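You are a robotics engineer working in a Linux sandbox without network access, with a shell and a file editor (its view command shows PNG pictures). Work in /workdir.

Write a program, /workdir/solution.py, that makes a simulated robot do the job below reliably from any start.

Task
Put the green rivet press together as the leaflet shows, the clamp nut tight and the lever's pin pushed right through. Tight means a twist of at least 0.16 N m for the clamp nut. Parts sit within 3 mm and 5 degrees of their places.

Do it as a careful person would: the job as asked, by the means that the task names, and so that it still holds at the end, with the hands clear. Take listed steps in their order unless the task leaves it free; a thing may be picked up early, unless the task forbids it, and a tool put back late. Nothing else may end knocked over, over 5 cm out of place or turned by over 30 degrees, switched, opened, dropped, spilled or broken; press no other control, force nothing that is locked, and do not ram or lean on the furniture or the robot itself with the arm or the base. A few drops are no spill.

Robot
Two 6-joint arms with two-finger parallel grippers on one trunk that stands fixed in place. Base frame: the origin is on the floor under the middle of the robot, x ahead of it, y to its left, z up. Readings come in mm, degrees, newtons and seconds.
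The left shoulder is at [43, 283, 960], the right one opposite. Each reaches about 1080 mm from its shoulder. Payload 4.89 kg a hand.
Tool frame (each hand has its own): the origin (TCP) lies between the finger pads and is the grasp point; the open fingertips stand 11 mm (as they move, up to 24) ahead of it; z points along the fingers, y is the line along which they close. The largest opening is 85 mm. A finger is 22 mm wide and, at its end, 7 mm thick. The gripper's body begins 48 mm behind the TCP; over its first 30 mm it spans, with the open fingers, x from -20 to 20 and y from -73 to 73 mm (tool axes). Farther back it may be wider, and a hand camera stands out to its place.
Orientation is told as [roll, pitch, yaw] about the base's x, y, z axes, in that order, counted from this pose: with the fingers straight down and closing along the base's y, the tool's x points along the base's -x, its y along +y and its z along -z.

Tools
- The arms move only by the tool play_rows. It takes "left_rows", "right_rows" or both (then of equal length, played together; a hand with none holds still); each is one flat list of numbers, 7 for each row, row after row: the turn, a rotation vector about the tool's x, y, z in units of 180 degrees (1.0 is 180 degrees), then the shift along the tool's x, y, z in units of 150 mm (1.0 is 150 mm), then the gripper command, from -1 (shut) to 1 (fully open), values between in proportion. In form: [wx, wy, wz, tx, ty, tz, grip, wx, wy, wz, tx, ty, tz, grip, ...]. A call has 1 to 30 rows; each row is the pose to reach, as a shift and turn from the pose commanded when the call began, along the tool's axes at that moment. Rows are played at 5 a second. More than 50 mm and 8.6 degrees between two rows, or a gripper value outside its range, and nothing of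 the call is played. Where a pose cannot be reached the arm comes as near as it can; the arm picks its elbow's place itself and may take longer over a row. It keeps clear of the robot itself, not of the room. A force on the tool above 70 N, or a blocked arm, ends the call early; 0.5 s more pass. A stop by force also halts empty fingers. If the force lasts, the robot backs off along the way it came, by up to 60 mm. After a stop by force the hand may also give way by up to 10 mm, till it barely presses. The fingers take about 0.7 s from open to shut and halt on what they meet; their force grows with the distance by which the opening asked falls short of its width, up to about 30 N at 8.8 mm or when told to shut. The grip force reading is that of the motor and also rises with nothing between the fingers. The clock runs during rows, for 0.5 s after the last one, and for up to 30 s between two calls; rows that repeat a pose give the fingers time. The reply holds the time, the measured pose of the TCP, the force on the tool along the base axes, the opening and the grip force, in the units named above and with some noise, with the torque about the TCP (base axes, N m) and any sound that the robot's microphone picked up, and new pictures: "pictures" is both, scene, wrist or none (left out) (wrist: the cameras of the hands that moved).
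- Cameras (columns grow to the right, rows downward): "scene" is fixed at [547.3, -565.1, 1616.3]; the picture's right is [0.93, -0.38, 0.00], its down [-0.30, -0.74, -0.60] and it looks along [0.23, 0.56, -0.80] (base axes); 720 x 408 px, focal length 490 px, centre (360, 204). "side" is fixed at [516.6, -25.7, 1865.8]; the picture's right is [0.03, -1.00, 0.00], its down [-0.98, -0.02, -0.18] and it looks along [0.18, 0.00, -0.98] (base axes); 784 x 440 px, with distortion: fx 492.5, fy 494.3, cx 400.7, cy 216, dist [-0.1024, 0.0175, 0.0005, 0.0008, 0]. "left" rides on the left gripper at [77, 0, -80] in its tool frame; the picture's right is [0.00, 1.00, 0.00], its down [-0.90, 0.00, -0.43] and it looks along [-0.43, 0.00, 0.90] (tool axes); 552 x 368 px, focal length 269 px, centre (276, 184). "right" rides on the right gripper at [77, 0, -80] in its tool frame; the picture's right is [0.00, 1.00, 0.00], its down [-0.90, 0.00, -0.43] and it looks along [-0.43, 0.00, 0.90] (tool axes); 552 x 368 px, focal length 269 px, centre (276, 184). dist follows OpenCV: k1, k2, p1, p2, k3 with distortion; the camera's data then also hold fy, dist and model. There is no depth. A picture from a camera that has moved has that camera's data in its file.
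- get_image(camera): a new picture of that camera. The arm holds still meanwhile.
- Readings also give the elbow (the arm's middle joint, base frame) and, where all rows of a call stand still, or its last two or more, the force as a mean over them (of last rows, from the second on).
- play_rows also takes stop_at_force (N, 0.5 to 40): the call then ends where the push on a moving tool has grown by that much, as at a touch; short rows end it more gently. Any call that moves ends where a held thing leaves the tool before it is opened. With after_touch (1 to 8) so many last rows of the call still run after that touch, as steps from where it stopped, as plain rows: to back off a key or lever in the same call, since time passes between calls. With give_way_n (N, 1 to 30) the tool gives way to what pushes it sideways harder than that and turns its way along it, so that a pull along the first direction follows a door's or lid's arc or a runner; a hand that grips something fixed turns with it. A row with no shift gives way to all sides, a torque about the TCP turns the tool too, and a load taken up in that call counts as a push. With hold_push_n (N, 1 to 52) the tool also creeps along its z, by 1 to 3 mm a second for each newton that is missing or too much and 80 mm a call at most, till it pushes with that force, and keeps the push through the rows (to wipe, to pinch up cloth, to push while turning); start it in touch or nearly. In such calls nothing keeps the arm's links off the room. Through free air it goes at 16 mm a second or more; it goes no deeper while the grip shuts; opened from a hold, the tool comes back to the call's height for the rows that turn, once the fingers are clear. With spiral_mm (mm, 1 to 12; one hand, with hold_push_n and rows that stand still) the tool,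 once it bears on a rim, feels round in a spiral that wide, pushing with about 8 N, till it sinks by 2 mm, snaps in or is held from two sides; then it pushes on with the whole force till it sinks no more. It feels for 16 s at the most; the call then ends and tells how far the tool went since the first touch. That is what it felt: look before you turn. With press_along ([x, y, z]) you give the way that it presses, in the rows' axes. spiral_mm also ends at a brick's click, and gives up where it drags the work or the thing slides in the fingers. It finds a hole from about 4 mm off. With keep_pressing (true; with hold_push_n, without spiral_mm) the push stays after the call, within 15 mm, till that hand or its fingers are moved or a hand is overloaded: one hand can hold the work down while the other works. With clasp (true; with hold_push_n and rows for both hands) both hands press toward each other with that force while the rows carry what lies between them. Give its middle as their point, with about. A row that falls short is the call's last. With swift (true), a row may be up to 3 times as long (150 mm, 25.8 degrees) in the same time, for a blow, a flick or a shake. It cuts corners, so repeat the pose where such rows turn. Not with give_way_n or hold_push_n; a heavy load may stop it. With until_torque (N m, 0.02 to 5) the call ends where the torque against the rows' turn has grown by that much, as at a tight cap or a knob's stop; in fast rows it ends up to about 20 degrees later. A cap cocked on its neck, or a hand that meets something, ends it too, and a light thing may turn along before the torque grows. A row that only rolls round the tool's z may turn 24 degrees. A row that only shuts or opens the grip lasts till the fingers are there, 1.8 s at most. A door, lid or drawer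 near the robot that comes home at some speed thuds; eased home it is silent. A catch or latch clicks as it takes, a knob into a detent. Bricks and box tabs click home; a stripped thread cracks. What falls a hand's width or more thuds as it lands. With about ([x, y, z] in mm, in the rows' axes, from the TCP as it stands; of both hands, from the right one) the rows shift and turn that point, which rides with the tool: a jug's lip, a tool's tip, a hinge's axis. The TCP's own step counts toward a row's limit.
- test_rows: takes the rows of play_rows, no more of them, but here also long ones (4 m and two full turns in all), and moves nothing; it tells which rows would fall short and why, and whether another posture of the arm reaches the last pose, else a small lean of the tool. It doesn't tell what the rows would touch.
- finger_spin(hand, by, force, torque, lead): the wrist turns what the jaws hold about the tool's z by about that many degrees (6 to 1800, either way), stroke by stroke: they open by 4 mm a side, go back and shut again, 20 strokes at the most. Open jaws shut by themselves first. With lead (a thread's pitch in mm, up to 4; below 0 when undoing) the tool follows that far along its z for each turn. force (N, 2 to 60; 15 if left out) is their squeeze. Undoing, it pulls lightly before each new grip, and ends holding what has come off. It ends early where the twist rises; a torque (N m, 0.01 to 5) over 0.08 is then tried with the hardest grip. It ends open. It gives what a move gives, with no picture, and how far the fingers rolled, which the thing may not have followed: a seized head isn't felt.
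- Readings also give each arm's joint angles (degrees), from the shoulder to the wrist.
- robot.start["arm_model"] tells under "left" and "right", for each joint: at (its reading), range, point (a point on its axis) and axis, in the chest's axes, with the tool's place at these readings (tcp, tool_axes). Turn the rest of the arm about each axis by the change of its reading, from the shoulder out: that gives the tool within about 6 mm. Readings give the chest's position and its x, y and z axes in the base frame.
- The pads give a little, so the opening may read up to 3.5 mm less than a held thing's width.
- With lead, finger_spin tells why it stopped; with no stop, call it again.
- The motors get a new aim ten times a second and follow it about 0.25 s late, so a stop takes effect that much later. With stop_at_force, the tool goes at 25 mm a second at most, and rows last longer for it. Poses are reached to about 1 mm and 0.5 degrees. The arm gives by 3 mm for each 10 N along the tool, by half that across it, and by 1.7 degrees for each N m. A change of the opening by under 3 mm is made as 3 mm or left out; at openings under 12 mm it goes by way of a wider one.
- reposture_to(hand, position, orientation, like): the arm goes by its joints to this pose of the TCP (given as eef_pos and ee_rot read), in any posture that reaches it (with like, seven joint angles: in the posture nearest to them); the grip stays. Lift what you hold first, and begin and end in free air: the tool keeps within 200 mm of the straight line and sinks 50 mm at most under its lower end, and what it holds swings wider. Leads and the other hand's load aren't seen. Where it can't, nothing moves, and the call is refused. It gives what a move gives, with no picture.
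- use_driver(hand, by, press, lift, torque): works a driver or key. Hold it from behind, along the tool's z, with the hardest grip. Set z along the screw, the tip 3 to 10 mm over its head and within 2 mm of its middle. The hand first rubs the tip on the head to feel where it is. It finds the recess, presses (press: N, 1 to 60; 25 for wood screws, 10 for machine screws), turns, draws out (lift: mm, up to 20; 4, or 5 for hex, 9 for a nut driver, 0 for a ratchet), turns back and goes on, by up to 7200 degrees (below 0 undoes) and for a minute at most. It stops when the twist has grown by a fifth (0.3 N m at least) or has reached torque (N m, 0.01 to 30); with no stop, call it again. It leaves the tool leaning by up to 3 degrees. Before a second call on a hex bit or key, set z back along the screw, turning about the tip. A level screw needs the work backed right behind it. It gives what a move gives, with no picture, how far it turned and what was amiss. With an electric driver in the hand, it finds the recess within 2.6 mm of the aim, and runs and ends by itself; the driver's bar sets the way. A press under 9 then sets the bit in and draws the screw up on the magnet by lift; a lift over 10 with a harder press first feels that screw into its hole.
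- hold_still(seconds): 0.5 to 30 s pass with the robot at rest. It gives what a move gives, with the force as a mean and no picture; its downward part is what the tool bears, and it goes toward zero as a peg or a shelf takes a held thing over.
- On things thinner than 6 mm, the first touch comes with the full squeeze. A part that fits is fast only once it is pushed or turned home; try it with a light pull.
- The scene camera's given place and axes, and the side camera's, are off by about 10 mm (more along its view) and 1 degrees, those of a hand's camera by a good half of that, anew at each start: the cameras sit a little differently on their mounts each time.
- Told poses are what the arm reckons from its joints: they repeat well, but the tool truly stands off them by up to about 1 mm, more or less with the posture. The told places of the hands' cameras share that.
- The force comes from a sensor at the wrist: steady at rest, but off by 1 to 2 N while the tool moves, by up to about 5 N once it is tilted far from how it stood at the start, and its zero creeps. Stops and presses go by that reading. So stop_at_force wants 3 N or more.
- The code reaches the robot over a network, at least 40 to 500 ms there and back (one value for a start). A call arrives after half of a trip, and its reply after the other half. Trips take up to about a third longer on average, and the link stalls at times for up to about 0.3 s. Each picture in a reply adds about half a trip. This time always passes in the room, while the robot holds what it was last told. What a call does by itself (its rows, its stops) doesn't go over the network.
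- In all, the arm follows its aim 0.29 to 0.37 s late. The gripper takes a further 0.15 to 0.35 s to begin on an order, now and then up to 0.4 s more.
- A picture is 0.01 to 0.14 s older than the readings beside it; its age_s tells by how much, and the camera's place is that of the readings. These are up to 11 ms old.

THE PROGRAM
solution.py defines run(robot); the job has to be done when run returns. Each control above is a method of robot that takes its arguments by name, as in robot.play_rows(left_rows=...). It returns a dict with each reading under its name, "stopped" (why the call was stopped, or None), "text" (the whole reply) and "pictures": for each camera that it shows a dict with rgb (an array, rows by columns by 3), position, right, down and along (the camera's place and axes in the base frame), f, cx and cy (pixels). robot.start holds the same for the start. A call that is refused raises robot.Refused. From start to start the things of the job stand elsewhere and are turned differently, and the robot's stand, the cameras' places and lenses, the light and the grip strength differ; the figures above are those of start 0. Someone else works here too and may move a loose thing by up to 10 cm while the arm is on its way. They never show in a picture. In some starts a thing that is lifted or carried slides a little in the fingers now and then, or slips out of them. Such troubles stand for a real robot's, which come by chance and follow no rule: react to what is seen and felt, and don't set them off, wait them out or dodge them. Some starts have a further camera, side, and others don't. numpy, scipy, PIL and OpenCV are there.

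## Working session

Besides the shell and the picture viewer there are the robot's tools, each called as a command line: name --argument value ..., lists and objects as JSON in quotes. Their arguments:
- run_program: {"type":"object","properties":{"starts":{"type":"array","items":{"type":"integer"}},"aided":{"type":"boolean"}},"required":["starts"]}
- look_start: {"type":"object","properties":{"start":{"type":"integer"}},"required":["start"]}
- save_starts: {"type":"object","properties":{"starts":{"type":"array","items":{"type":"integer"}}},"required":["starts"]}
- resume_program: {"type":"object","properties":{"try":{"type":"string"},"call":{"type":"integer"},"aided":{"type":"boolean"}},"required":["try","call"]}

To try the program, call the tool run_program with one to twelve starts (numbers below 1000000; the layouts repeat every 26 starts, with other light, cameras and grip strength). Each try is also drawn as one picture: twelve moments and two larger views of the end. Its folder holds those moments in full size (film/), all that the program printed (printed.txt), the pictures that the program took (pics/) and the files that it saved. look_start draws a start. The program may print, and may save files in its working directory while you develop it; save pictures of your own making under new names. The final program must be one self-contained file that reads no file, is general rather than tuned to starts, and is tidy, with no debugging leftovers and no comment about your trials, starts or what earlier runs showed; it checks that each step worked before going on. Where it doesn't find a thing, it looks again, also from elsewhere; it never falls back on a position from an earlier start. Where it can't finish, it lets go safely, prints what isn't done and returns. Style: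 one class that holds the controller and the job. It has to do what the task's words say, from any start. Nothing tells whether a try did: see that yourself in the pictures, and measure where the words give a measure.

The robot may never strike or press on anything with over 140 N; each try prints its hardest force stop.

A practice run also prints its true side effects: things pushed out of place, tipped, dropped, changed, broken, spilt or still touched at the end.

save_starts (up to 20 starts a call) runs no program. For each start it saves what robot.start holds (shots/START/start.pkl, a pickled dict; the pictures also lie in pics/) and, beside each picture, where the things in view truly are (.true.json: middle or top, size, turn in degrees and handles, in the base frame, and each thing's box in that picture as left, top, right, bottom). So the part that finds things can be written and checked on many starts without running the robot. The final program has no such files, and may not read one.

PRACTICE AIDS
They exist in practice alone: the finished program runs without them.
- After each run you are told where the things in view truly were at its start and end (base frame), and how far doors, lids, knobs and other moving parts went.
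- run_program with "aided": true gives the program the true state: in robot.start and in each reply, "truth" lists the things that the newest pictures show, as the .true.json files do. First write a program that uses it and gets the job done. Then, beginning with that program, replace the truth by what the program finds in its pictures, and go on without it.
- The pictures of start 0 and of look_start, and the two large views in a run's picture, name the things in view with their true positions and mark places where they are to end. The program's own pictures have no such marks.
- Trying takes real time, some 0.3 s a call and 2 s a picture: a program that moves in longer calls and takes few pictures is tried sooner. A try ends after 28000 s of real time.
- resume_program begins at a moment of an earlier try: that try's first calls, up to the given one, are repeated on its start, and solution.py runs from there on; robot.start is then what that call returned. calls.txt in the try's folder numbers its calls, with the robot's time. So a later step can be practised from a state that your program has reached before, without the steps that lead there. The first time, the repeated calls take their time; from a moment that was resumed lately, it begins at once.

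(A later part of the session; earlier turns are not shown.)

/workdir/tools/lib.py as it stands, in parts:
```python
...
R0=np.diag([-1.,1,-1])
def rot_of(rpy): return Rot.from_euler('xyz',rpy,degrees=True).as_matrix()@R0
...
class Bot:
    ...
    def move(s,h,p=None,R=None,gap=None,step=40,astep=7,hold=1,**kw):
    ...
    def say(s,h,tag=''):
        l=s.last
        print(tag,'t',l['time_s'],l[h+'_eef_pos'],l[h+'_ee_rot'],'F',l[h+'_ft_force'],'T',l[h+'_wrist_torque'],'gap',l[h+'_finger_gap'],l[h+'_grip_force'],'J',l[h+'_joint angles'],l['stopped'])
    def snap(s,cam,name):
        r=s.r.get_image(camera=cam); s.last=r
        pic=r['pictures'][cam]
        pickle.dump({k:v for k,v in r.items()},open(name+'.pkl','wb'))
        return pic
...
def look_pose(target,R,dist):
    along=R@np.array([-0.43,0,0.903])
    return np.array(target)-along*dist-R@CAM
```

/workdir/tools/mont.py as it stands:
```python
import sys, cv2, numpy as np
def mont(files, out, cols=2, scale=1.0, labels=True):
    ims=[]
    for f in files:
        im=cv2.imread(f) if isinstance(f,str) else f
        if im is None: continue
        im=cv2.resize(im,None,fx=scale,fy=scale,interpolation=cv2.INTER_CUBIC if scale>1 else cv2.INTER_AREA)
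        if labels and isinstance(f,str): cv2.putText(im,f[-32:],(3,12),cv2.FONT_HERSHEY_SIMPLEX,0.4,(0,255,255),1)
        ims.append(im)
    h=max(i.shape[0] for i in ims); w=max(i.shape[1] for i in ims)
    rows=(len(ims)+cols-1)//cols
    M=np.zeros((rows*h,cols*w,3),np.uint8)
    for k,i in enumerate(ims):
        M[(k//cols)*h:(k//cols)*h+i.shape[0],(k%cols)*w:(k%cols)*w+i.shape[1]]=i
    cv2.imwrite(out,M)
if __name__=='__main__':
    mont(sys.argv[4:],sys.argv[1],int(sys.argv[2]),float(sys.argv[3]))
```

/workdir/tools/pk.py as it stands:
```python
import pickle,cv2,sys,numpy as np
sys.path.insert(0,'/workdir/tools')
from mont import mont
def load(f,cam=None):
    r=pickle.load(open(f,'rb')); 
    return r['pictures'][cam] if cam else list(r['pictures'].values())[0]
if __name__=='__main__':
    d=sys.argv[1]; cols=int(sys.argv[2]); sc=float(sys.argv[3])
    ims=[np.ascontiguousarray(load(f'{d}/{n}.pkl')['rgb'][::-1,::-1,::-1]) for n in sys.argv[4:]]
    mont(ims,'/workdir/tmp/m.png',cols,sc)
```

View /workdir/tmp/m.png

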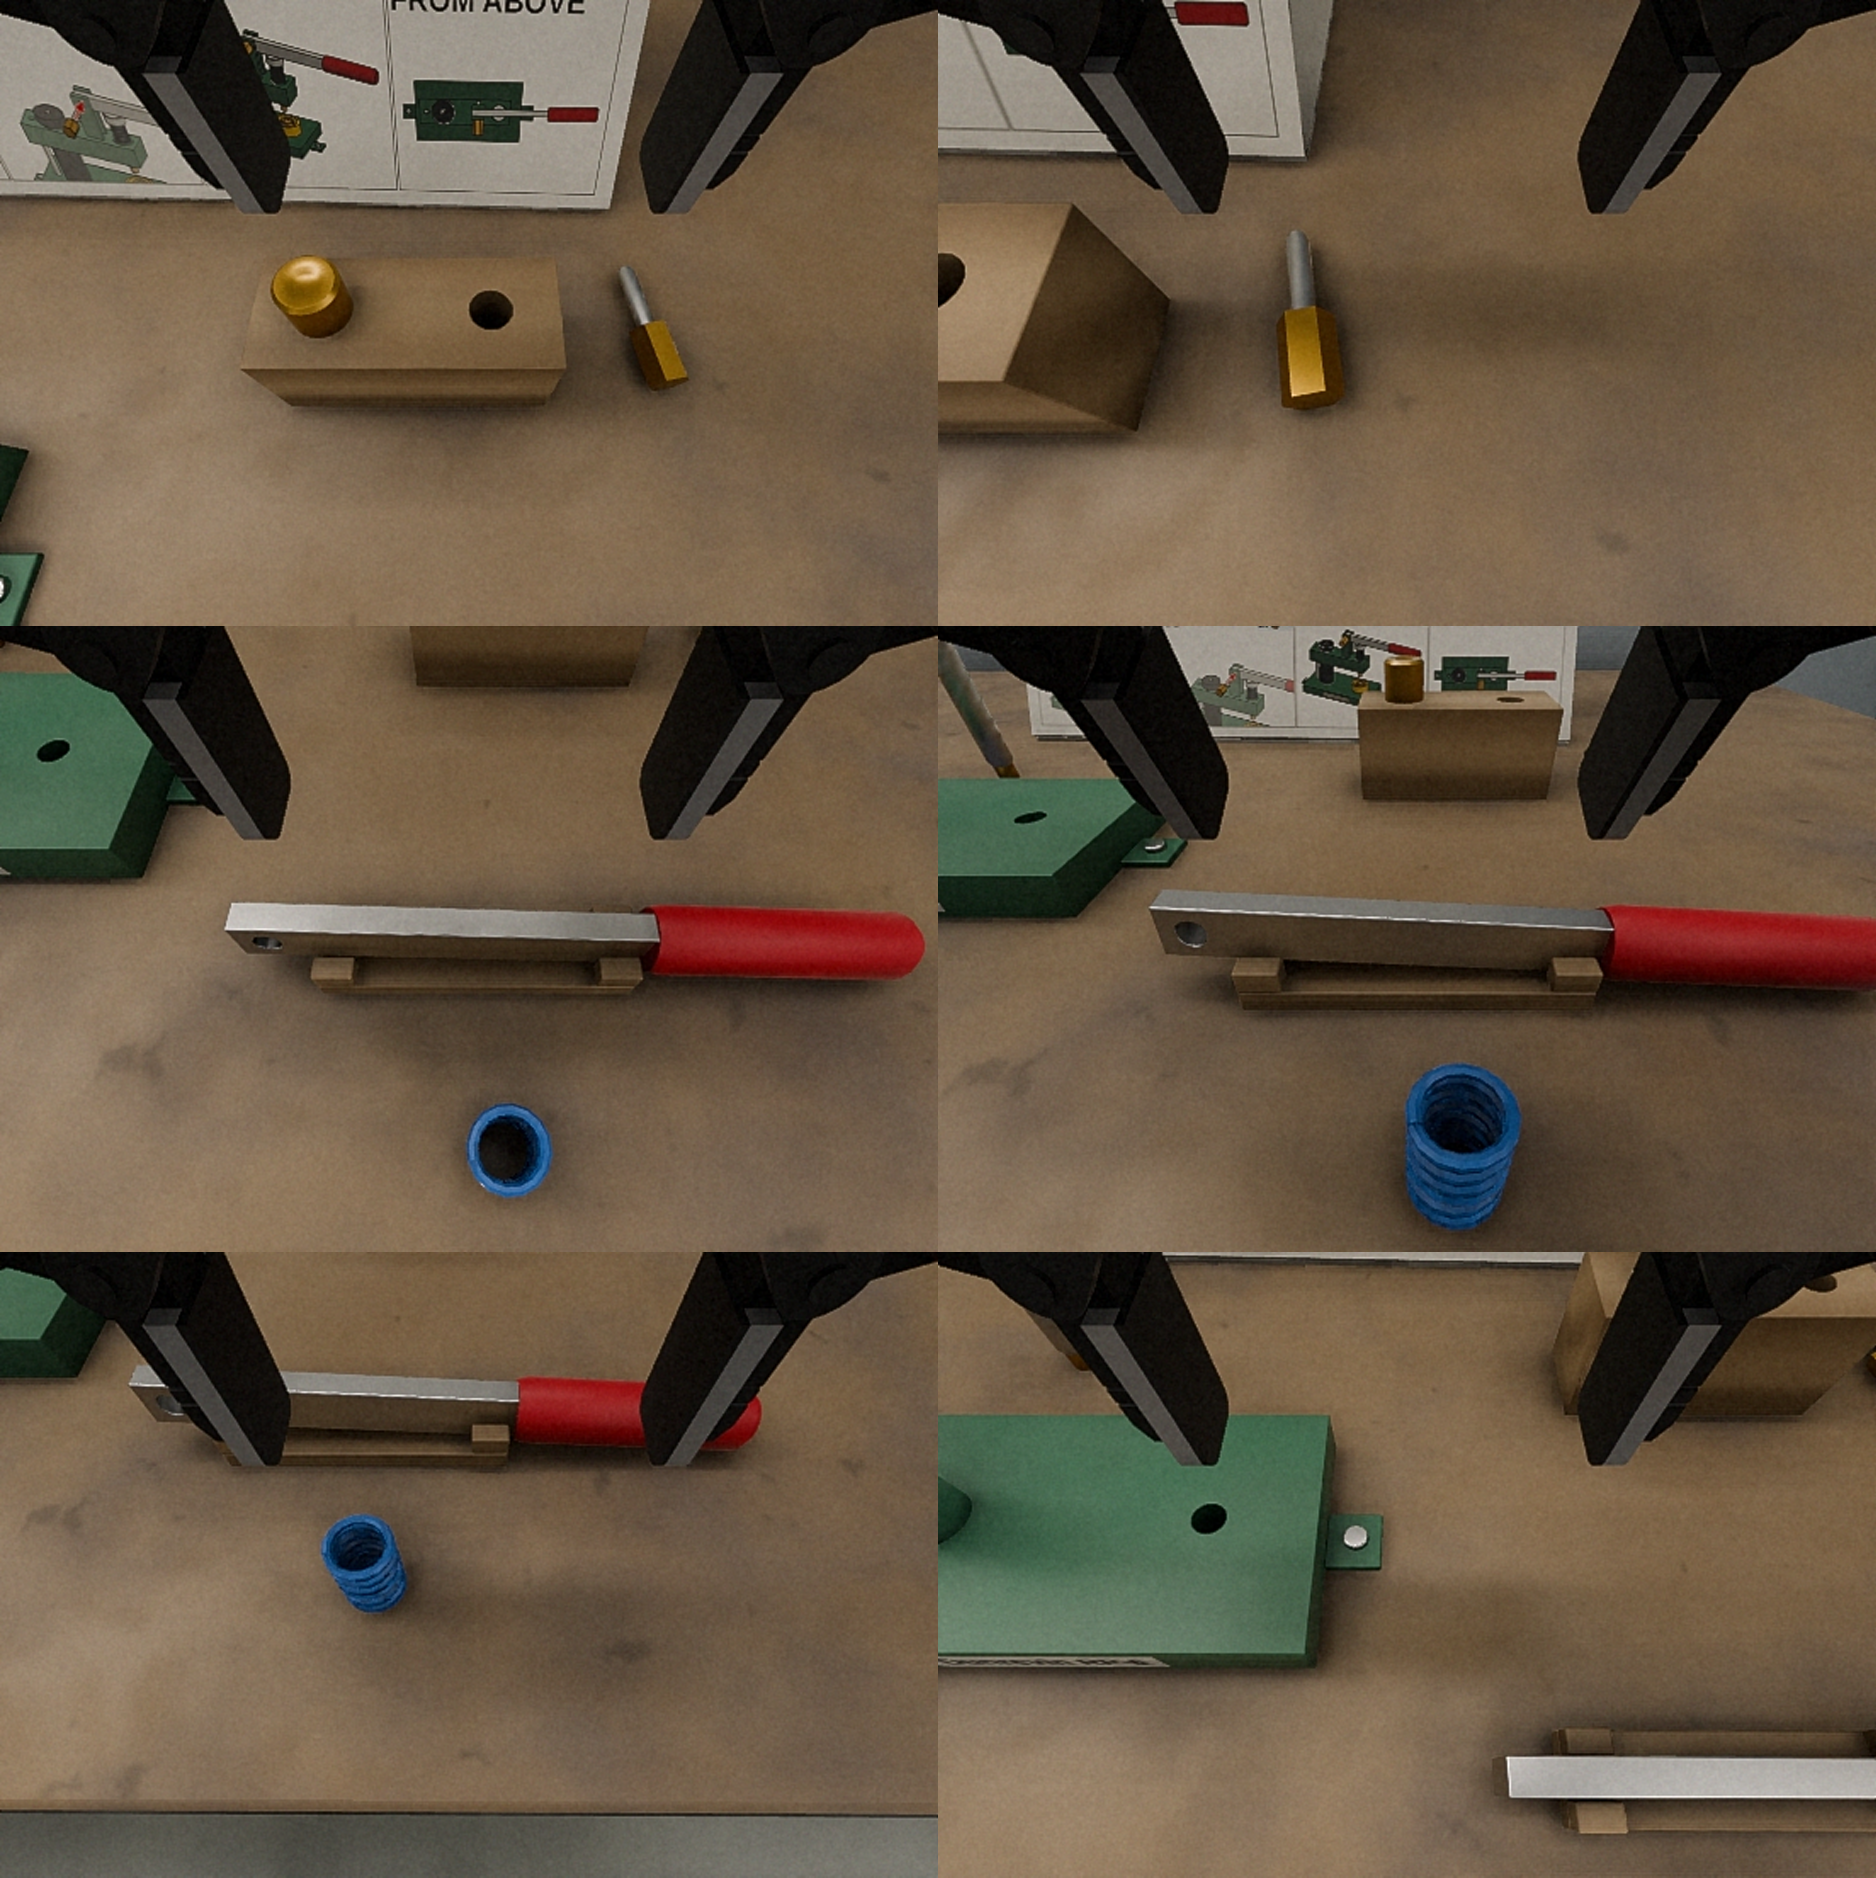

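```bash
cd /workdir; python3 tools/pk.py runs/005_start0 2 1.6 m0 m1 m2 m4 m5 m7
```

```text
(no output)
```

View /workdir/tmp/m.png

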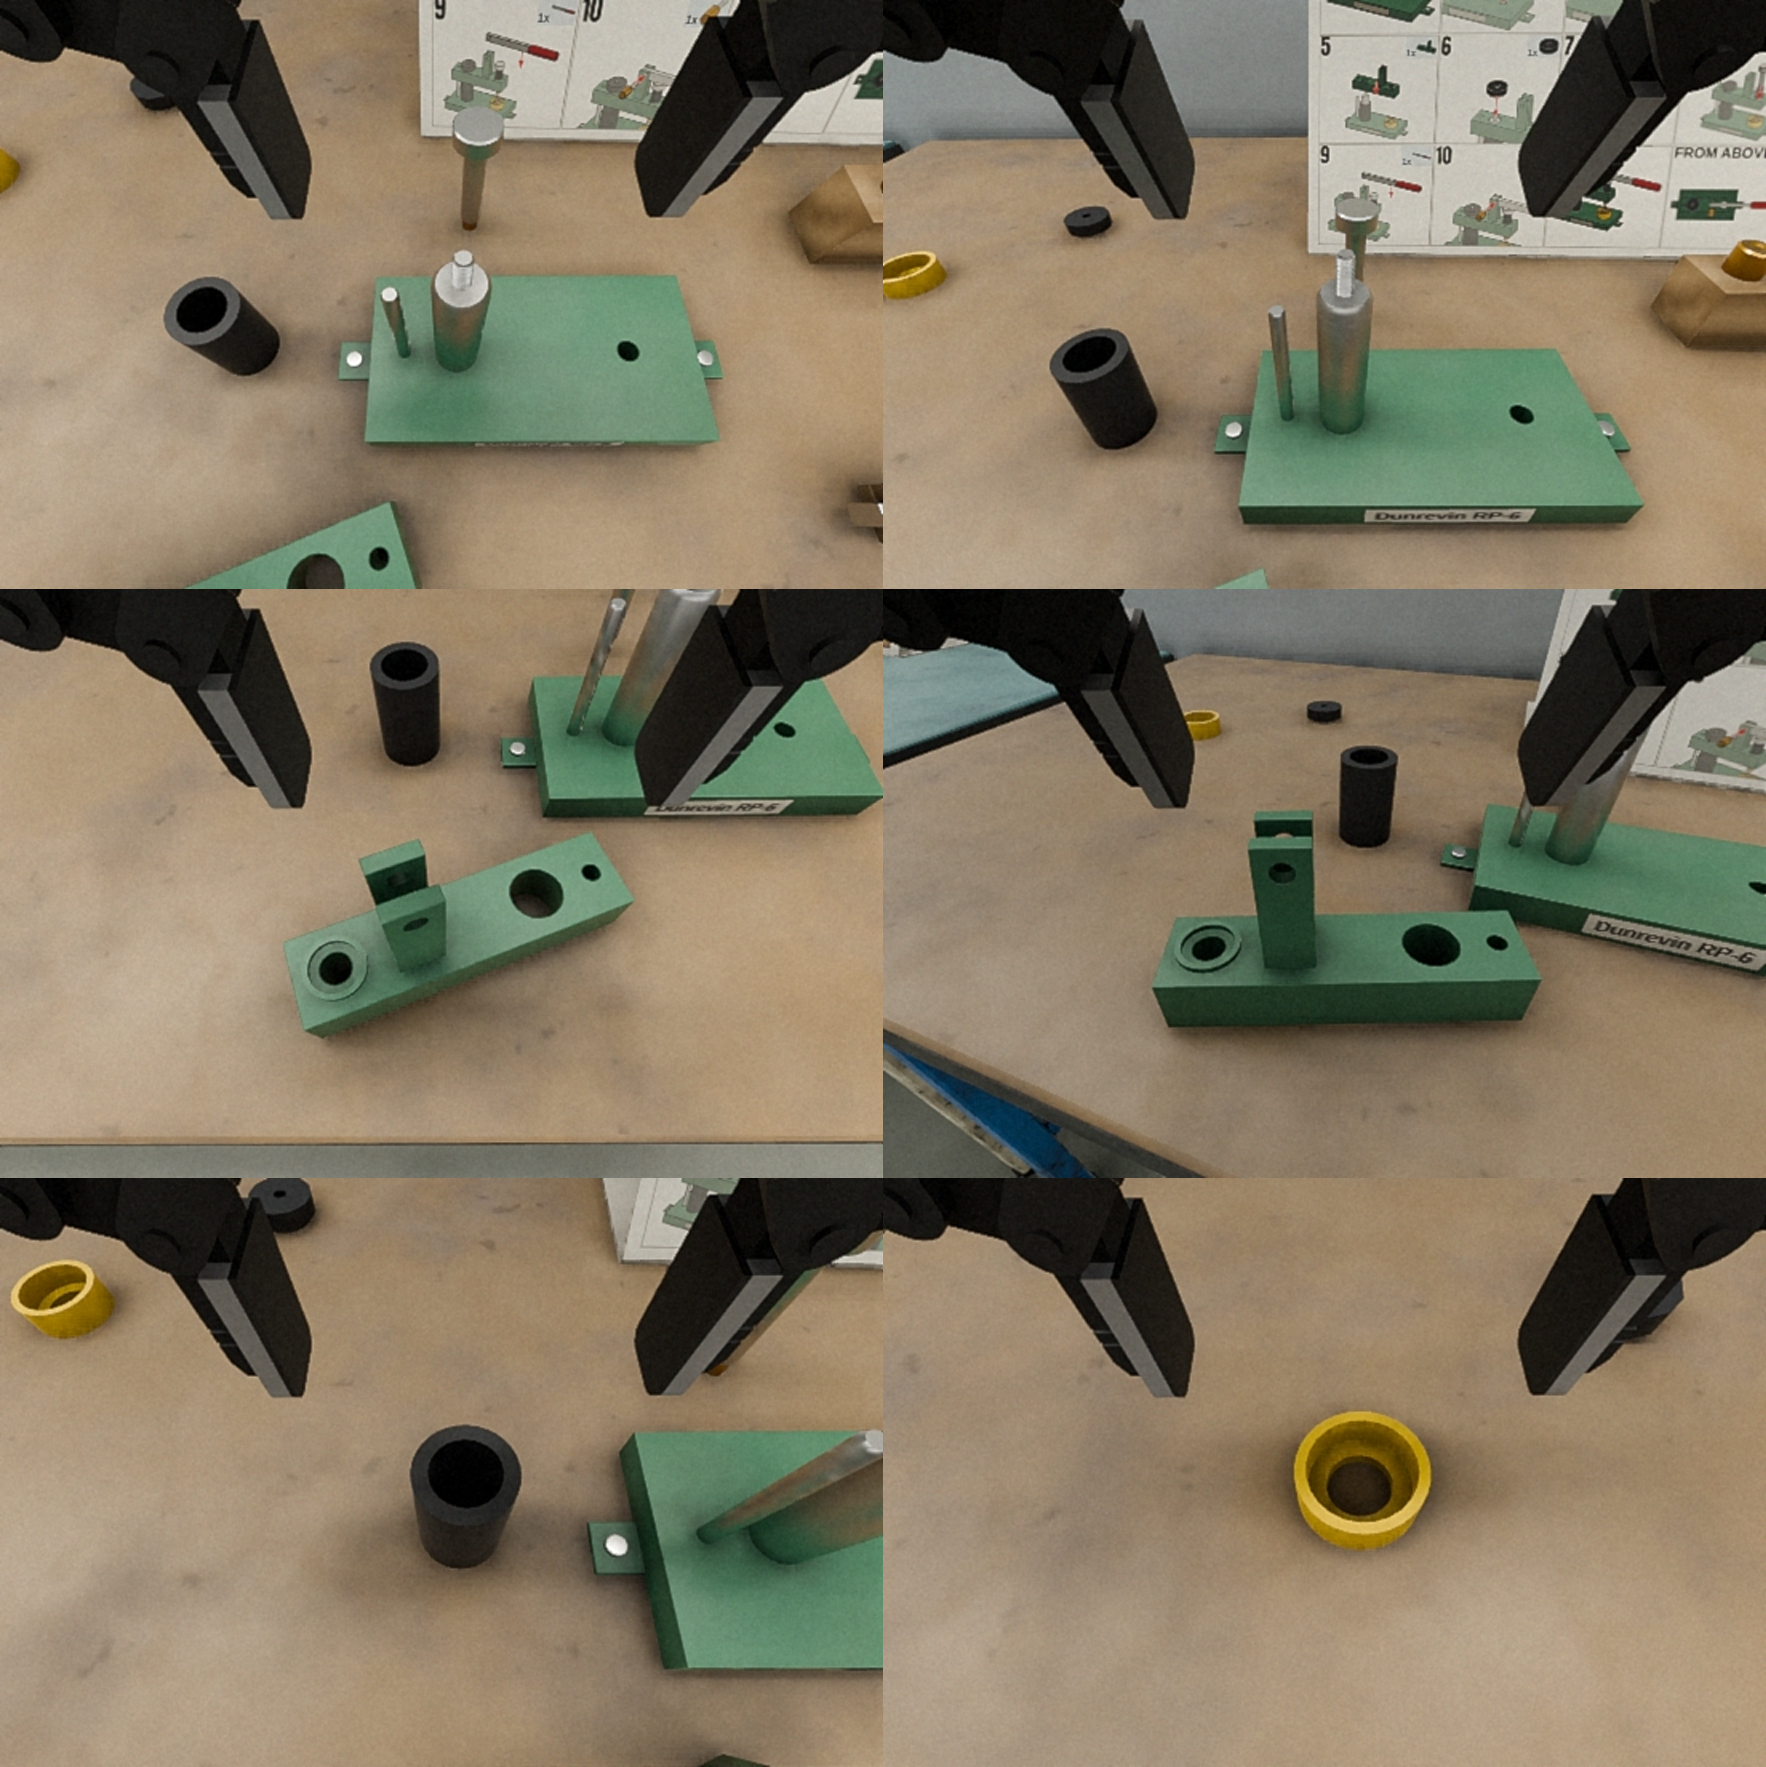

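```bash
cd /workdir; cat >> tools/lib.py <<'E'
def unit(v): return np.asarray(v,float)/np.linalg.norm(v)
def rz(d): return Rot.from_euler('z',d,degrees=True).as_matrix()
def ry(d): return Rot.from_euler('y',d,degrees=True).as_matrix()
def rx(d): return Rot.from_euler('x',d,degrees=True).as_matrix()
def orient(yaw,lean=0,toward=None):
    """lean: fingers point outward toward azimuth `toward` (default: away from camera side)"""
    t=yaw if toward is None else toward
    return rz(t)@ry(-lean)@rz(yaw-t)@R0
def ik(h,p,R):
    s=1 if h=='left' else -1
    W=np.asarray(p)-242*R[:,2]-np.array([60,420*s,960])
    d=np.hypot(W[0],W[1]); az=np.arctan2(W[1],W[0])+s*np.arcsin(134.3/d)
    f=np.array([np.cos(az),np.sin(az),0]); a=np.array([-f[1],f[0],0])
    u=np.cross(R[:,2],a); n=np.linalg.norm(u); u/=n
    Q=W-100*u; r=np.hypot(Q@f,Q[2])
    q6=np.degrees(np.arctan2(R[:,1]@u,-R[:,0]@u))
    return r,np.degrees(np.arccos(np.clip((r*r-427.4**2-392**2)/(2*427.4*392),-1,1))),np.degrees(az),np.degrees(np.arcsin(min(n,1))),q6
E
python3 - <<'E'
import sys; sys.path.insert(0,'/workdir/tools')
from lib import *
from pk import load
import re
for l in open('/workdir/runs/005_start0/printed.txt').read().splitlines()[::2]:
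    v=[eval(x) for x in re.findall(r'\[[^\]]*\]',l)]
    h='right' if v[0][1]<0 else 'left'
    print(np.round(ik(h,v[0],rot_of(v[1])),1),v[-1])
def ray(p,u,v):
    u=552-u/1.6; v=368-v/1.6
    return p['position'],unit(p['along']*p['f']+p['right']*(u-276)+p['down']*(v-184))
def tri(rs):
    A=sum(np.eye(3)-np.outer(d,d) for o,d in rs); b=sum((np.eye(3)-np.outer(d,d))@o for o,d in rs); return np.linalg.solve(A,b)
m0,m1,m2,m4=[load(f'/workdir/runs/005_start0/m{k}.pkl') for k in (0,1,2,4)]
for n,a,b in [('c1',(377,277),(1262,350)),('c2',(676,276),(1558,349)),('c3',(719,440),(1643,506)),('c4',(365,441),(1240,507)),('hole',(628,351),(1521,414)),('coltop',(462,282),(1345,292)),('stud',(463,259),(1346,254)),('rod',(389,294),(1277,312)),('bolt',(354,358),(1234,430))]:
    print(n,tri([ray(m0,*a),ray(m1,b[0]-883,b[1])]).round(1))
for n,a,b in [('seat',(336,968),(1209,947)),('col',(536,893),(1431,944)),('rod',(591,872),(1497,942)),('c1',(284,941),(1175,918)),('c2',(591,833),(1509,911)),('c3',(633,901),(1540,980)),('c4',(306,1031),(1153,988)),('f1',(377,905),(1249,851)),('f2',(440,884),(1313,849)),('f3',(360,858),(1255,813)),('f4',(419,839),(1313,812)),('pinhole',(416,922),(1282,872))]:
    print(n,tri([ray(m2,a[0],a[1]-589),ray(m4,b[0]-883,b[1]-589)]).round(1))
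E
```

```text
[794.6  28.3   7.9  86.5   7.2] [7.9, 64.1, 0.0, 27.1, 115.8, 93.5, 7.3]
[750.2  47.5   6.7  86.9   6.1] [6.7, 58.8, 0.0, 46.6, 130.4, 93.0, 6.1]
[749.3  47.8   4.5  89.9   4.6] [4.5, 56.4, 0.0, 47.0, 103.6, 90.1, 4.6]
[739.1  51.2  -2.5  90.  -62.5] [-2.5, 59.3, 0.0, 50.5, 109.9, 90.0, -62.5]
[479.7 108.5  11.9  85.   10.7] [11.9, 35.3, 0.0, 108.2, 168.2, 95.0, 10.7]
[520.3 101.3   6.7  89.8   6.4] [6.8, 31.7, 0.0, 101.0, 132.8, 89.9, 6.5]
[710.7  59.7 -14.1  90.  -14.2] [14.1, 44.9, 0.0, 59.2, 104.0, 89.9, 14.2]
[551.   95.6  -7.8  89.9  -7.8] [7.8, 27.6, 0.0, 95.3, 123.1, 90.1, 7.8]
[443.2 114.7 -14.9  75.8 -32.5] [14.9, 23.6, 0.0, 114.5, 159.2, 104.2, 32.5]
[799.6  25.3 -13.   89.9 -13.1] [13.0, 66.0, 0.0, 23.8, 90.0, 90.2, 13.0]
[786.6  32.6  11.2  89.9  11.1] [-11.2, 68.6, 0.0, 31.5, 100.3, 90.0, -11.1]
c1 [836.6 141.7 755.1]
c2 [838.1 -54.  754.2]
c3 [736.  -53.6 753.2]
c4 [735.  141.3 754.7]
hole [786.6 -11.7 755.6]
coltop [787.6  91.2 844.2]
stud [786.6  91.6 865. ]
rod [787.6 122.4 832.5]
bolt [786.9 154.7 739.3]
seat [635.7 249.  770.4]
col [672.  155.8 770.4]
rod [682.8 128.  771.3]
c1 [648.9 276.1 767.5]
c2 [706. 124. 771.]
c3 [667.1 110.2 771.1]
c4 [608.9 259.  769.6]
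f1 [643.2 224.8 823.6]
f2 [650.7 202.8 824.8]
f3 [658.9 230.5 829.5]
f4 [666.6 209.7 829.8]
pinhole [638.4 210.5 821. ]
```

```bash
cd /workdir; cat tools/lib.py > solution.py; cat >> solution.py <<'E'
def run(robot):
    b=Bot(robot)
    def visit(h,name,tgt,zmin,views):
        for k,(yaw,lean,d) in enumerate(views):
            R=orient(yaw,lean); p=look_pose(tgt,R,d)
            while p[2]<zmin: d+=5; p=look_pose(tgt,R,d)
            q=ik(h,p,R)
            if q[0]>805 or abs(q[4])>165 or ik(h,[p[0],p[1],max(p[2],900)],R)[0]>805: print('skip',name,k); continue
            z=max(900,p[2])
            if b.cmd[h][0][2]<z: b.move(h,b.cmd[h][0]*[1,1,0]+[0,0,z],hold=0)
            b.move(h,[p[0],p[1],z],R,hold=0); b.move(h,p,R,hold=2); b.say(h,name); b.snap(h,f'{h[0]}_{name}{k}')
    b.move('right',[500,-450,1110])
    V=[(0,0,220),(70,0,220),(140,-15,240),(-70,0,220),(-130,0,220),(0,30,220),(-40,30,220),(50,30,230)]
    visit('left','base',(780,60,790),890,V)
    V=[(0,0,150),(70,0,150),(140,0,150),(-70,0,150),(-130,0,150),(20,35,150),(-60,30,150),(100,30,150)]
    visit('left','head',(663,202,790),860,V)
    V=[(0,0,140),(-90,0,140),(0,30,140),(-60,30,140)]
    visit('left','collar',(800,231,780),830,V[:1]+[(-60,0,140),(-60,30,140)])
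    visit('left','guard',(939,460,750),790,[(0,0,130),(-70,0,130),(0,30,140),(50,30,140)])
    visit('left','nut',(1026,346,750),780,[(0,25,130),(-30,30,130),(0,40,150),(20,30,140)])
    visit('left','ram',(892,88,800),870,[(-20,15,150),(-50,25,160),(-10,30,160)])
    b.move('left',b.cmd['left'][0]*[1,1,0]+[0,0,950]); b.move('left',[500,450,1110],orient(0))
    V=[(0,0,220),(70,0,220),(130,0,240),(-70,0,220),(-130,-15,220),(0,30,220),(40,30,220),(-40,30,230)]
    visit('right','base',(780,20,790),890,V)
    visit('right','lever',(705,-190,760),815,[(0,0,160),(70,0,160),(-70,0,160),(0,35,160),(140,0,160),(50,30,160)])
    visit('right','spring',(640,-183,760),800,[(0,0,120),(70,0,130),(0,30,130)])
    visit('right','pin',(894,-302,748),785,[(0,0,125),(70,0,125),(60,30,130),(0,25,130)])
    visit('right','die',(880,-170,800),835,[(0,0,120),(60,0,125),(0,35,130),(50,30,130)])
    b.move('right',b.cmd['right'][0]*[1,1,0]+[0,0,950]); b.move('right',[800,-400,900],orient(0))
    for g in (85,60,42,28,22,10,0):
        b.move('right',gap=g,hold=4); b.say('right'); b.snap('right',f'r_gap{g}')
E
```

```text
(no output)
```

run_program --starts '[0]' --aided true

```text
start 0: the program ran to its end; ended at 320 s after 226 calls; force stops 1, the hardest at 70 N; side effects: none; picture: runs/006_start0/film.png
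truly, at the start (base frame, mm): brass rivet die middle [880.0, -170.0, 793.0], turned -90.0 degrees; die guard middle [939.0, 460.0, 749.0], turned 9.0 degrees; column collar middle [800.0, 231.0, 770.0], turned -59.0 degrees; press head middle [663.0, 202.0, 786.0], turned 111.0 degrees; return spring middle [640.0, -183.0, 755.0], turned 106.0 degrees; press ram middle [892.0, 88.0, 787.0], turned -140.0 degrees; press lever middle [705.0, -210.0, 758.0], turned -90.0 degrees; pivot pin middle [894.0, -302.0, 748.0], turned -79.0 degrees; clamp nut middle [1026.0, 346.0, 748.0], turned 59.0 degrees
truly, at the end (base frame, mm): brass rivet die middle [880.0, -170.0, 793.0], turned -90.0 degrees; die guard middle [951.0, 393.0, 749.0], turned 10.0 degrees; column collar middle [800.0, 231.0, 770.0], turned -59.0 degrees; press head middle [663.0, 202.0, 786.0], turned 111.0 degrees; return spring middle [640.0, -183.0, 755.0], turned 106.0 degrees; press ram middle [892.0, 88.0, 787.0], turned -140.0 degrees; press lever middle [705.0, -210.0, 758.0], turned -90.0 degrees; pivot pin middle [894.0, -302.0, 748.0], turned -79.0 degrees; clamp nut middle [1026.0, 346.0, 748.0], turned 59.0 degrees
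 247.0, 867.9] [14.1, -40.4, -27.5] F [0.5, -1.3, 1.3] T [0.15, 0.18, 0.14] gap 85.1 0.0 J [43.7, 67.8, 0.0, 40.6, 138.9, 121.1, 57.3] None
pin t 258.7 [911.3, 66.6, 950.7] [11.7, -16.6, -21.4] F [0.5, -0.5, 0.2] T [0.09, 0.09, 0.03] gap 85.1 0.1 J [22.6, 76.5, 0.0, 1.1, 97.6, 92.7, 41.8] None
pin t 265.4 [893.4, 85.9, 976.5] [-12.1, -16.6, 52.0] F [1.2, -0.7, 0.0] T [0.12, 0.15, 0.04] gap 85.1 0.0 J [24.2, 74.7, 0.0, 1.1, 96.0, 93.2, -26.6] None
pin t 270.7 [879.1, 69.1, 975.4] [-13.1, -48.0, 48.4] F [0.5, -1.5, 0.5] T [0.07, 0.06, 0.15] gap 85.1 0.0 J [20.8, 52.3, 0.0, 62.2, 163.3, 82.2, -18.3] None
pin t 276.8 [882.5, 67.9, 977.0] [15.4, -41.1, -28.2] F [0.3, -1.6, 0.7] T [0.17, 0.07, 0.16] gap 85.1 0.1 J [28.2, 57.6, 0.0, 46.8, 142.5, 112.3, 42.8] None
die t 281.2 [879.2, 117.1, 1064.7] [14.0, -29.4, -24.8] F [0.1, -0.9, 1.0] T [0.1, 0.1, 0.06] gap 85.1 0.1 J [28.8, 70.3, 0.0, 2.4, 102.1, 103.8, 46.3] None
die t 286.4 [847.2, 135.5, 1106.5] [-20.6, -25.5, 43.9] F [0.9, -1.1, 0.6] T [0.13, 0.16, 0.09] gap 85.1 0.1 J [30.9, 67.7, 0.0, 1.1, 98.0, 104.6, -12.1] None
die t 292.4 [827.2, 123.5, 1100.5] [27.6, -62.6, -42.4] F [0.2, -1.9, 1.4] T [0.1, 0.18, 0.27] gap 85.1 0.0 J [37.3, 56.5, 0.0, 44.9, 157.1, 133.7, 38.8] None
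die t 297.9 [829.9, 122.2, 1102.5] [-26.3, -56.9, 47.9] F [0.3, -2.1, 0.8] T [0.09, 0.08, 0.26] gap 85.1 0.1 J [29.8, 46.4, 0.0, 61.2, 167.7, 100.8, -10.0] None
 t 304.4 [668.6, -64.5, 1061.7] [14.1, -29.6, -24.7] F [0.8, -1.0, 0.6] T [0.11, 0.15, 0.07] gap 85.1 0.0 J [23.2, 17.8, 0.0, 94.7, 143.3, 101.1, 41.1] None
 t 307.1 [668.6, -64.5, 1061.7] [14.1, -29.6, -24.7] F [0.6, -1.1, 0.8] T [0.12, 0.14, 0.07] gap 60.4 0.1 J [23.2, 17.8, 0.0, 94.7, 143.3, 101.1, 41.1] None
 t 309.6 [668.6, -64.5, 1061.7] [14.1, -29.6, -24.7] F [0.6, -0.9, 0.5] T [0.1, 0.11, 0.07] gap 42.6 0.1 J [23.2, 17.8, 0.0, 94.7, 143.3, 101.1, 41.1] None
 t 312.1 [668.6, -64.5, 1061.7] [14.1, -29.6, -24.7] F [0.6, -1.1, 0.5] T [0.12, 0.12, 0.07] gap 28.5 0.1 J [23.2, 17.8, 0.0, 94.7, 143.3, 101.1, 41.1] None
 t 314.6 [668.6, -64.5, 1061.7] [14.1, -29.6, -24.7] F [0.6, -1.2, 0.5] T [0.13, 0.13, 0.09] gap 22.4 0.1 J [23.2, 17.8, 0.0, 94.7, 143.3, 101.1, 41.1] None
 t 317.1 [668.6, -64.5, 1061.7] [14.1, -29.6, -24.7] F [0.6, -1.1, 0.7] T [0.12, 0.14, 0.07] gap 10.3 0.1 J [23.2, 17.8, 0.0, 94.7, 143.3, 101.1, 41.1] None
 t 319.4 [668.6, -64.5, 1061.7] [14.1, -29.6, -24.7] F [0.5, -1.0, 0.5] T [0.11, 0.1, 0.06] gap 0.0 22.3 J [23.2, 17.8, 0.0, 94.7, 143.3, 101.1, 41.1] None
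```

```bash
cd /workdir; sed -E 's/F \[[^]]*\] T \[[^]]*\] gap [0-9.]+ [0-9.]+//' runs/006_start0/printed.txt | head -48 | cut -c1-220
```

```text
base t 5.9 [762.7, 60.7, 908.5] [0.0, 0.1, 0.1]  J [17.3, 45.2, 0.0, 61.0, 106.1, 89.9, 17.4] None
base t 10.6 [774.1, 43.5, 908.7] [0.2, 0.0, 69.8]  J [18.2, 48.0, 0.0, 55.8, 103.6, 90.0, 88.1] None
base t 16.4 [772.8, 67.0, 928.6] [-0.1, 14.8, 140.1]  J [14.7, 38.5, 0.0, 74.5, 126.5, 83.8, 155.6] None
base t 19.7 [773.3, 70.3, 925.5] [2.7, 13.7, 160.1]  J [15.2, 38.8, 0.0, 74.4, 126.7, 86.2, 175.4] None
base t 24.0 [759.3, 59.0, 925.0] [-10.8, 8.9, 98.9]  J [16.5, 37.9, 0.0, 76.1, 127.6, 86.7, 116.6] None
base t 28.7 [792.5, 102.3, 913.8] [14.4, -2.7, 166.2]  J [9.5, 46.9, 0.0, 57.2, 100.3, 75.9, 175.6] None
base t 33.4 [762.5, 51.3, 918.9] [-4.9, 0.1, 131.8]  J [19.3, 44.5, 0.0, 61.5, 108.4, 94.3, 151.0] None
base t 38.3 [770.5, 107.3, 902.9] [15.5, -3.2, 166.6]  J [9.0, 44.2, 0.0, 63.9, 103.6, 74.8, 175.5] None
head t 43.6 [633.8, -60.5, 872.3] [-10.5, 28.8, 118.6]  J [27.5, 35.3, 0.0, 99.4, 164.6, 83.5, 150.5] None
head t 48.1 [633.9, -60.7, 872.2] [4.1, 30.1, 147.5]  J [27.5, 35.3, 0.0, 99.3, 164.3, 83.4, 175.6] None
head t 52.0 [634.7, -60.1, 872.5] [4.7, 30.2, 147.5]  J [27.2, 35.3, 0.0, 99.3, 164.3, 82.7, 175.4] None
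head t 55.6 [635.2, -58.6, 872.3] [4.7, 30.2, 147.8]  J [27.1, 35.3, 0.0, 99.4, 164.4, 82.8, 175.6] None
head t 61.1 [638.0, -57.0, 873.3] [-24.9, 18.4, 82.5]  J [26.8, 35.3, 0.0, 99.2, 164.3, 82.5, 115.4] None
head t 67.2 [660.8, -42.7, 879.9] [24.3, 11.3, 156.4]  J [19.4, 37.6, 0.0, 85.9, 133.0, 65.0, 175.5] None
head t 73.2 [607.0, -75.4, 862.3] [-36.7, 8.1, 90.5]  J [36.9, 38.3, 0.0, 100.6, 173.3, 105.9, 125.1] None
head t 79.4 [624.3, -40.3, 847.1] [22.4, 17.3, 155.1]  J [20.7, 36.1, 0.0, 97.4, 149.0, 66.4, 175.7] None
collar t 85.8 [657.2, 97.9, 778.4] [-49.4, 13.4, 51.9]  J [5.5, 48.0, 0.0, 117.3, 206.7, 57.6, 76.1] stopped in row 3 (left hand): the force on the tool passed its limit at 70 N (the readings are from after the stop); th
collar t 93.7 [806.0, 218.5, 830.0] [0.1, -0.7, -59.8]  J [4.9, 46.8, 0.0, 70.4, 117.7, 89.5, -54.8] None
collar t 98.6 [793.1, 242.7, 830.4] [0.3, -30.7, -59.8]  J [-5.4, 40.7, 0.0, 92.4, 147.3, 62.5, -61.7] None
skip guard 0
guard t 104.1 [944.4, 443.1, 789.9] [0.3, -0.6, -69.9]  J [-10.4, 67.1, 0.0, 36.7, 104.3, 89.5, -80.2] None
guard t 110.6 [928.7, 460.8, 796.5] [-0.6, -30.5, 0.4]  J [-13.6, 54.6, 0.0, 75.1, 159.5, 82.8, -11.4] None
guard t 116.5 [932.4, 453.8, 797.0] [-0.5, -30.2, 50.2]  J [-5.5, 58.6, 0.0, 64.4, 145.9, 110.3, 40.4] None
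nut t 122.6 [1028.5, 346.8, 792.3] [-0.5, -25.2, 0.2]  J [-4.2, 70.1, 0.0, 40.2, 135.4, 87.8, -3.6] None
nut t 127.9 [1025.1, 347.5, 792.8] [-0.2, -30.6, -29.6]  J [-8.2, 69.0, 0.0, 44.1, 137.9, 71.7, -33.9] None
nut t 133.2 [999.2, 346.8, 799.9] [-0.8, -40.4, 0.4]  J [-4.7, 63.5, 0.0, 62.4, 166.2, 86.4, -3.2] None
nut t 138.4 [1016.6, 344.2, 798.4] [-0.4, -30.3, 20.2]  J [-1.2, 67.9, 0.0, 46.3, 143.2, 99.0, 16.6] None
ram t 144.0 [876.9, 94.6, 872.5] [-0.2, -15.7, -19.6]  J [12.4, 52.9, 0.0, 57.6, 126.1, 87.8, -7.0] None
ram t 148.5 [870.9, 112.9, 871.6] [0.1, -25.7, -49.8]  J [7.1, 49.4, 0.0, 68.0, 137.0, 73.0, -39.7] None
ram t 153.2 [850.2, 96.8, 871.4] [-0.4, -30.4, -9.9]  J [13.6, 47.0, 0.0, 77.1, 154.4, 91.5, 3.2] None
base t 163.9 [762.0, 19.4, 908.4] [0.1, -0.1, 0.0]  J [22.7, 51.4, 0.0, 49.6, 101.2, 90.0, 22.7] None
base t 168.7 [773.7, 3.8, 908.5] [0.1, -0.1, 69.7]  J [21.4, 51.8, 0.0, 48.9, 100.6, 89.8, -48.3] None
base t 174.0 [796.3, -0.4, 926.2] [0.3, -0.1, 129.7]  J [20.6, 54.9, 0.0, 40.3, 94.9, 90.0, -109.1] None
base t 178.7 [785.8, 17.9, 918.4] [0.5, -0.3, -162.7]  J [22.1, 55.2, 0.0, 40.8, 95.7, 90.4, -175.2] None
base t 184.0 [758.6, 21.5, 919.0] [0.3, 15.5, 137.5]  J [27.2, 49.2, 0.0, 54.7, 109.1, 104.6, -111.0] None
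base t 188.7 [767.6, 60.2, 906.5] [15.1, -8.2, -156.3]  J [29.1, 73.9, 0.0, 4.8, 69.0, 104.2, -174.4] None
base t 192.4 [764.3, 63.2, 905.4] [15.9, -9.0, -154.6]  J [29.7, 75.8, 0.0, 1.1, 66.8, 105.2, -175.6] None
base t 198.3 [746.8, -47.1, 904.0] [-17.2, -9.3, 136.7]  J [13.3, 38.8, 0.0, 77.9, 126.4, 73.0, -120.6] None
lever t 203.8 [818.1, 210.9, 845.6] [-0.6, 26.0, 170.7]  J [36.3, 84.5, 0.0, 1.1, 104.9, 107.8, -137.6] None
lever t 208.8 [815.1, 208.7, 855.6] [16.7, 20.0, -148.3]  J [36.4, 83.2, 0.0, 2.2, 104.0, 108.2, -175.4] None
lever t 215.9 [800.3, 218.9, 900.6] [-25.8, 3.0, 88.2]  J [37.4, 80.6, 0.0, 1.1, 100.5, 108.2, -54.5] None
lever t 221.2 [815.9, 181.7, 909.0] [-15.9, 1.2, 118.9]  J [31.0, 72.0, 0.0, 14.6, 102.4, 91.7, -88.4] None
lever t 225.6 [792.6, 221.3, 899.2] [-16.1, 1.6, 120.4]  J [33.9, 77.4, 0.0, 5.0, 98.4, 92.5, -87.1] None
lever t 232.7 [778.6, 204.0, 888.7] [-2.7, -45.7, 32.5]  J [33.8, 58.5, 0.0, 61.6, 165.7, 93.7, 0.9] None
spring t 238.9 [763.4, 240.6, 870.6] [11.0, -11.5, -20.4]  J [36.0, 72.2, 0.0, 19.6, 107.4, 93.3, 54.9] None
spring t 245.4 [757.0, 261.3, 871.5] [-7.0, -14.3, 51.5]  J [37.3, 77.6, 0.0, 8.5, 101.6, 93.3, -13.8] None
spring t 251.9 [745.7, 247.0, 867.9] [14.1, -40.4, -27.5]  J [43.7, 67.8, 0.0, 40.6, 138.9, 121.1, 57.3] None
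pin t 258.7 [911.3, 66.6, 950.7] [11.7, -16.6, -21.4]  J [22.6, 76.5, 0.0, 1.1, 97.6, 92.7, 41.8] None
```

```bash
cd /workdir; cat > tools/lib.py <<'E'
import numpy as np, cv2, pickle
from scipy.spatial.transform import Rotation as Rot
R0=np.diag([-1.,1,-1])
def rot_of(rpy): return Rot.from_euler('xyz',rpy,degrees=True).as_matrix()@R0
def unit(v): return np.asarray(v,float)/np.linalg.norm(v)
def rz(d): return Rot.from_euler('z',d,degrees=True).as_matrix()
def ry(d): return Rot.from_euler('y',d,degrees=True).as_matrix()
def rx(d): return Rot.from_euler('x',d,degrees=True).as_matrix()
def rv(v): return Rot.from_rotvec(v).as_matrix()
def orient(yaw,lean=0,toward=None):
    t=yaw if toward is None else toward
    return rz(t)@ry(-lean)@rz(yaw-t)@R0
def ik(h,p,R):
    s=1 if h=='left' else -1
    W=np.asarray(p)-242*R[:,2]-np.array([60,420*s,960])
    d=np.hypot(W[0],W[1]); az=np.arctan2(W[1],W[0])+s*np.arcsin(134.3/d)
    f=np.array([np.cos(az),np.sin(az),0]); a=np.array([-f[1],f[0],0])
    u=np.cross(R[:,2],a); n=np.linalg.norm(u); u/=n
    Q=W-100*u; r=np.hypot(Q@f,Q[2])
    q6=np.degrees(np.arctan2(R[:,1]@u,-R[:,0]@u))
    return r,np.degrees(np.arccos(np.clip((r*r-427.4**2-392**2)/(2*427.4*392),-1,1))),np.degrees(az),np.degrees(np.arcsin(min(n,1))),q6
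def split(h,p,R):
    z=R[:,2]; ax=np.cross([0,0,-1.],z); s=np.linalg.norm(ax)
    tilt=ax/s*np.arctan2(s,-z[2]) if s>1e-9 else np.zeros(3)
    M=rv(-tilt)@R@R0; yaw=np.degrees(np.arctan2(M[1,0],M[0,0]))
    q=ik(h,p,R); ref=q[2]+q[4]
    return tilt,ref+(yaw-ref+180)%360-180
CAM=np.array([77.6,0,-80.1])
def look_pose(target,R,dist):
    along=R@np.array([-0.43,0,0.903])
    return np.array(target)-along*dist-R@CAM
class Bot:
    def __init__(s,robot):
        s.r=robot; s.last=robot.start
        s.grip={h:s.last[h+'_finger_gap']/42.5-1 for h in('left','right')}
        for h in s.grip:
            s.grip[h]=min(1,s.grip[h]) if s.last[h+'_grip_force']<5 else -1
    def pose(s,h): return np.array(s.last[h+'_eef_pos'],float),rot_of(s.last[h+'_ee_rot'])
    def rows(s,h,poses):
        p0,Ra=s.pose(h); out=[]
        for (p,R) in poses:
            out+=list(Rot.from_matrix(Ra.T@R).as_rotvec()/np.pi)+list(Ra.T@(p-p0)/150)+[s.grip[h]]
        return [float(v) for v in out]
    def move(s,h,p=None,R=None,gap=None,step=40,astep=7,hold=1,**kw):
        p0,Ra=s.pose(h)
        p=p0 if p is None else np.array(p,float); R=Ra if R is None else R
        if gap is not None: s.grip[h]=gap/42.5-1
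        t0,y0=split(h,p0,Ra); t1,y1=split(h,p,R)
        ang=abs(y1-y0)+np.degrees(np.linalg.norm(t1-t0))
        n=max(1,int(np.ceil(max(np.linalg.norm(p-p0)/step,ang/astep))))
        poses=[(p0+(p-p0)*u,rv(t0+(t1-t0)*u)@rz(y0+(y1-y0)*u)@R0) for u in np.arange(1,n+1)/n]+[(p,R)]*hold
        for q,Q in poses:
            k=ik(h,q,Q); assert k[0]<815 and abs(k[4])<174,(q,k)
        while poses:
            m=min(30,int(170/astep*n/max(ang/astep,1e-6))) if ang>170 else 30
            m=min(m,22) if ang>170 else m
            ch,poses=poses[:m],poses[m:]
            s.last=s.r.play_rows(**{h+'_rows':s.rows(h,ch)},**kw)
            if s.last['stopped']: break
        return s.last
    def up(s,h,z,**kw):
        p,R=s.pose(h); return s.move(h,[p[0],p[1],z],**kw)
    def say(s,h,tag=''):
        l=s.last
        print(tag,'t',l['time_s'],l[h+'_eef_pos'],l[h+'_ee_rot'],'F',l[h+'_ft_force'],'T',l[h+'_wrist_torque'],'gap',l[h+'_finger_gap'],l[h+'_grip_force'],l['stopped'] or '')
    def snap(s,cam,name):
        r=s.r.get_image(camera=cam); s.last=r
        pickle.dump({k:v for k,v in r.items()},open(name+'.pkl','wb'))
        return r['pictures'][cam]
E
cat tools/lib.py > solution.py; cat >> solution.py <<'E'
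def run(robot):
    b=Bot(robot)
    def visit(h,name,tgt,zmin,views):
        for k,(yaw,lean,d) in enumerate(views):
            R=orient(yaw,lean); p=look_pose(tgt,R,d)
            while p[2]<zmin: d+=5; p=look_pose(tgt,R,d)
            q=ik(h,p,R)
            if q[0]>805 or abs(q[4])>165 or ik(h,[p[0],p[1],max(p[2],900)],R)[0]>805: print('skip',name,k); continue
            z=max(900,p[2])
            try:
                if b.pose(h)[0][2]<z-3: b.up(h,z,hold=0)
                b.move(h,[p[0],p[1],z],R,hold=0); b.move(h,p,R,hold=2); b.snap(h,f'{h[0]}_{name}{k}')
                if np.linalg.norm(b.pose(h)[0]-p)>2: b.say(h,name+' OFF')
            except AssertionError as e: print(name,k,e)
    b.move('right',[500,-450,1110])
    V=[(-130,0,220),(-70,0,220),(-40,30,220),(0,0,220),(0,30,220),(50,30,230),(70,0,220),(130,-15,240)]
    visit('left','base',(780,60,790),890,V)
    V=[(140,0,150),(100,30,150),(70,0,150),(20,35,150),(0,0,150),(-60,30,150),(-70,0,150),(-130,0,150)]
    visit('left','head',(663,202,790),860,V)
    b.up('left',950); b.move('left',[500,450,1110],orient(0))
    V=[(-130,-15,220),(-70,0,220),(-40,30,230),(0,0,220),(0,30,220),(40,30,220),(70,0,220),(130,0,240)]
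    visit('right','base',(780,20,790),890,V)
    visit('right','lever',(705,-190,760),815,[(140,0,160),(70,0,160),(50,30,160),(0,0,160),(0,35,160),(-70,0,160)])
    visit('right','spring',(640,-183,760),800,[(0,0,120),(70,0,130),(0,30,130)])
    visit('right','pin',(894,-302,748),785,[(0,0,125),(70,0,125),(60,30,130),(0,25,130)])
    visit('right','die',(880,-170,800),835,[(0,0,120),(60,0,125),(0,35,130),(50,30,130)])
    b.up('right',950); b.move('right',[800,-400,900],orient(0))
    for g in (85,60,42,28,22,10,0):
        b.move('right',gap=g,hold=4); b.snap('right',f'r_gap{g}')
E
```

```text
(no output)
```

run_program --starts '[0]' --aided true

```text
start 0: the program crashed; ended at 7 s after 4 calls; force stops 0; side effects: none; picture: runs/007_start0/film.png
truly, at the start (base frame, mm): brass rivet die middle [880.0, -170.0, 793.0], turned -90.0 degrees; die guard middle [939.0, 460.0, 749.0], turned 9.0 degrees; column collar middle [800.0, 231.0, 770.0], turned -59.0 degrees; press head middle [663.0, 202.0, 786.0], turned 111.0 degrees; return spring middle [640.0, -183.0, 755.0], turned 106.0 degrees; press ram middle [892.0, 88.0, 787.0], turned -140.0 degrees; press lever middle [705.0, -210.0, 758.0], turned -90.0 degrees; pivot pin middle [894.0, -302.0, 748.0], turned -79.0 degrees; clamp nut middle [1026.0, 346.0, 748.0], turned 59.0 degrees
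truly, at the end (base frame, mm): brass rivet die middle [880.0, -170.0, 793.0], turned -90.0 degrees; die guard middle [939.0, 460.0, 749.0], turned 9.0 degrees; column collar middle [800.0, 231.0, 770.0], turned -59.0 degrees; press head middle [663.0, 202.0, 786.0], turned 111.0 degrees; return spring middle [640.0, -183.0, 755.0], turned 106.0 degrees; press ram middle [892.0, 88.0, 787.0], turned -140.0 degrees; press lever middle [705.0, -210.0, 758.0], turned -90.0 degrees; pivot pin middle [894.0, -302.0, 748.0], turned -79.0 degrees; clamp nut middle [1026.0, 346.0, 748.0], turned 59.0 degrees; leaflet middle [1064.0, -89.0, 873.0], turned -92.0 degrees
base 0 (array([729.97969562, 117.71282961, 970.32969697]), (np.float64(671.9044877532298), np.float64(69.90603760214633), np.float64(-13.744023657948485), np.float64(89.96332634848645), np.float64(-174.07737633985218)))
Traceback (most recent call last):
  File "solution.py", line 86, in run
    visit('left','base',(780,60,790),890,V)
    ~~~~~^^^^^^^^^^^^^^^^^^^^^^^^^^^^^^^^^^
  File "solution.py", line 82, in visit
    if np.linalg.norm(b.pose(h)[0]-p)>2: b.say(h,name+' OFF')
                      ~~~~~~^^^
  File "solution.py", line 38, in pose
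    def pose(s,h): return np.array(s.last[h+'_eef_pos'],float),rot_of(s.last[h+'_ee_rot'])
                                   ~~~~~~^^^^^^^^^^^^^^
KeyError: 'left_eef_pos'
```

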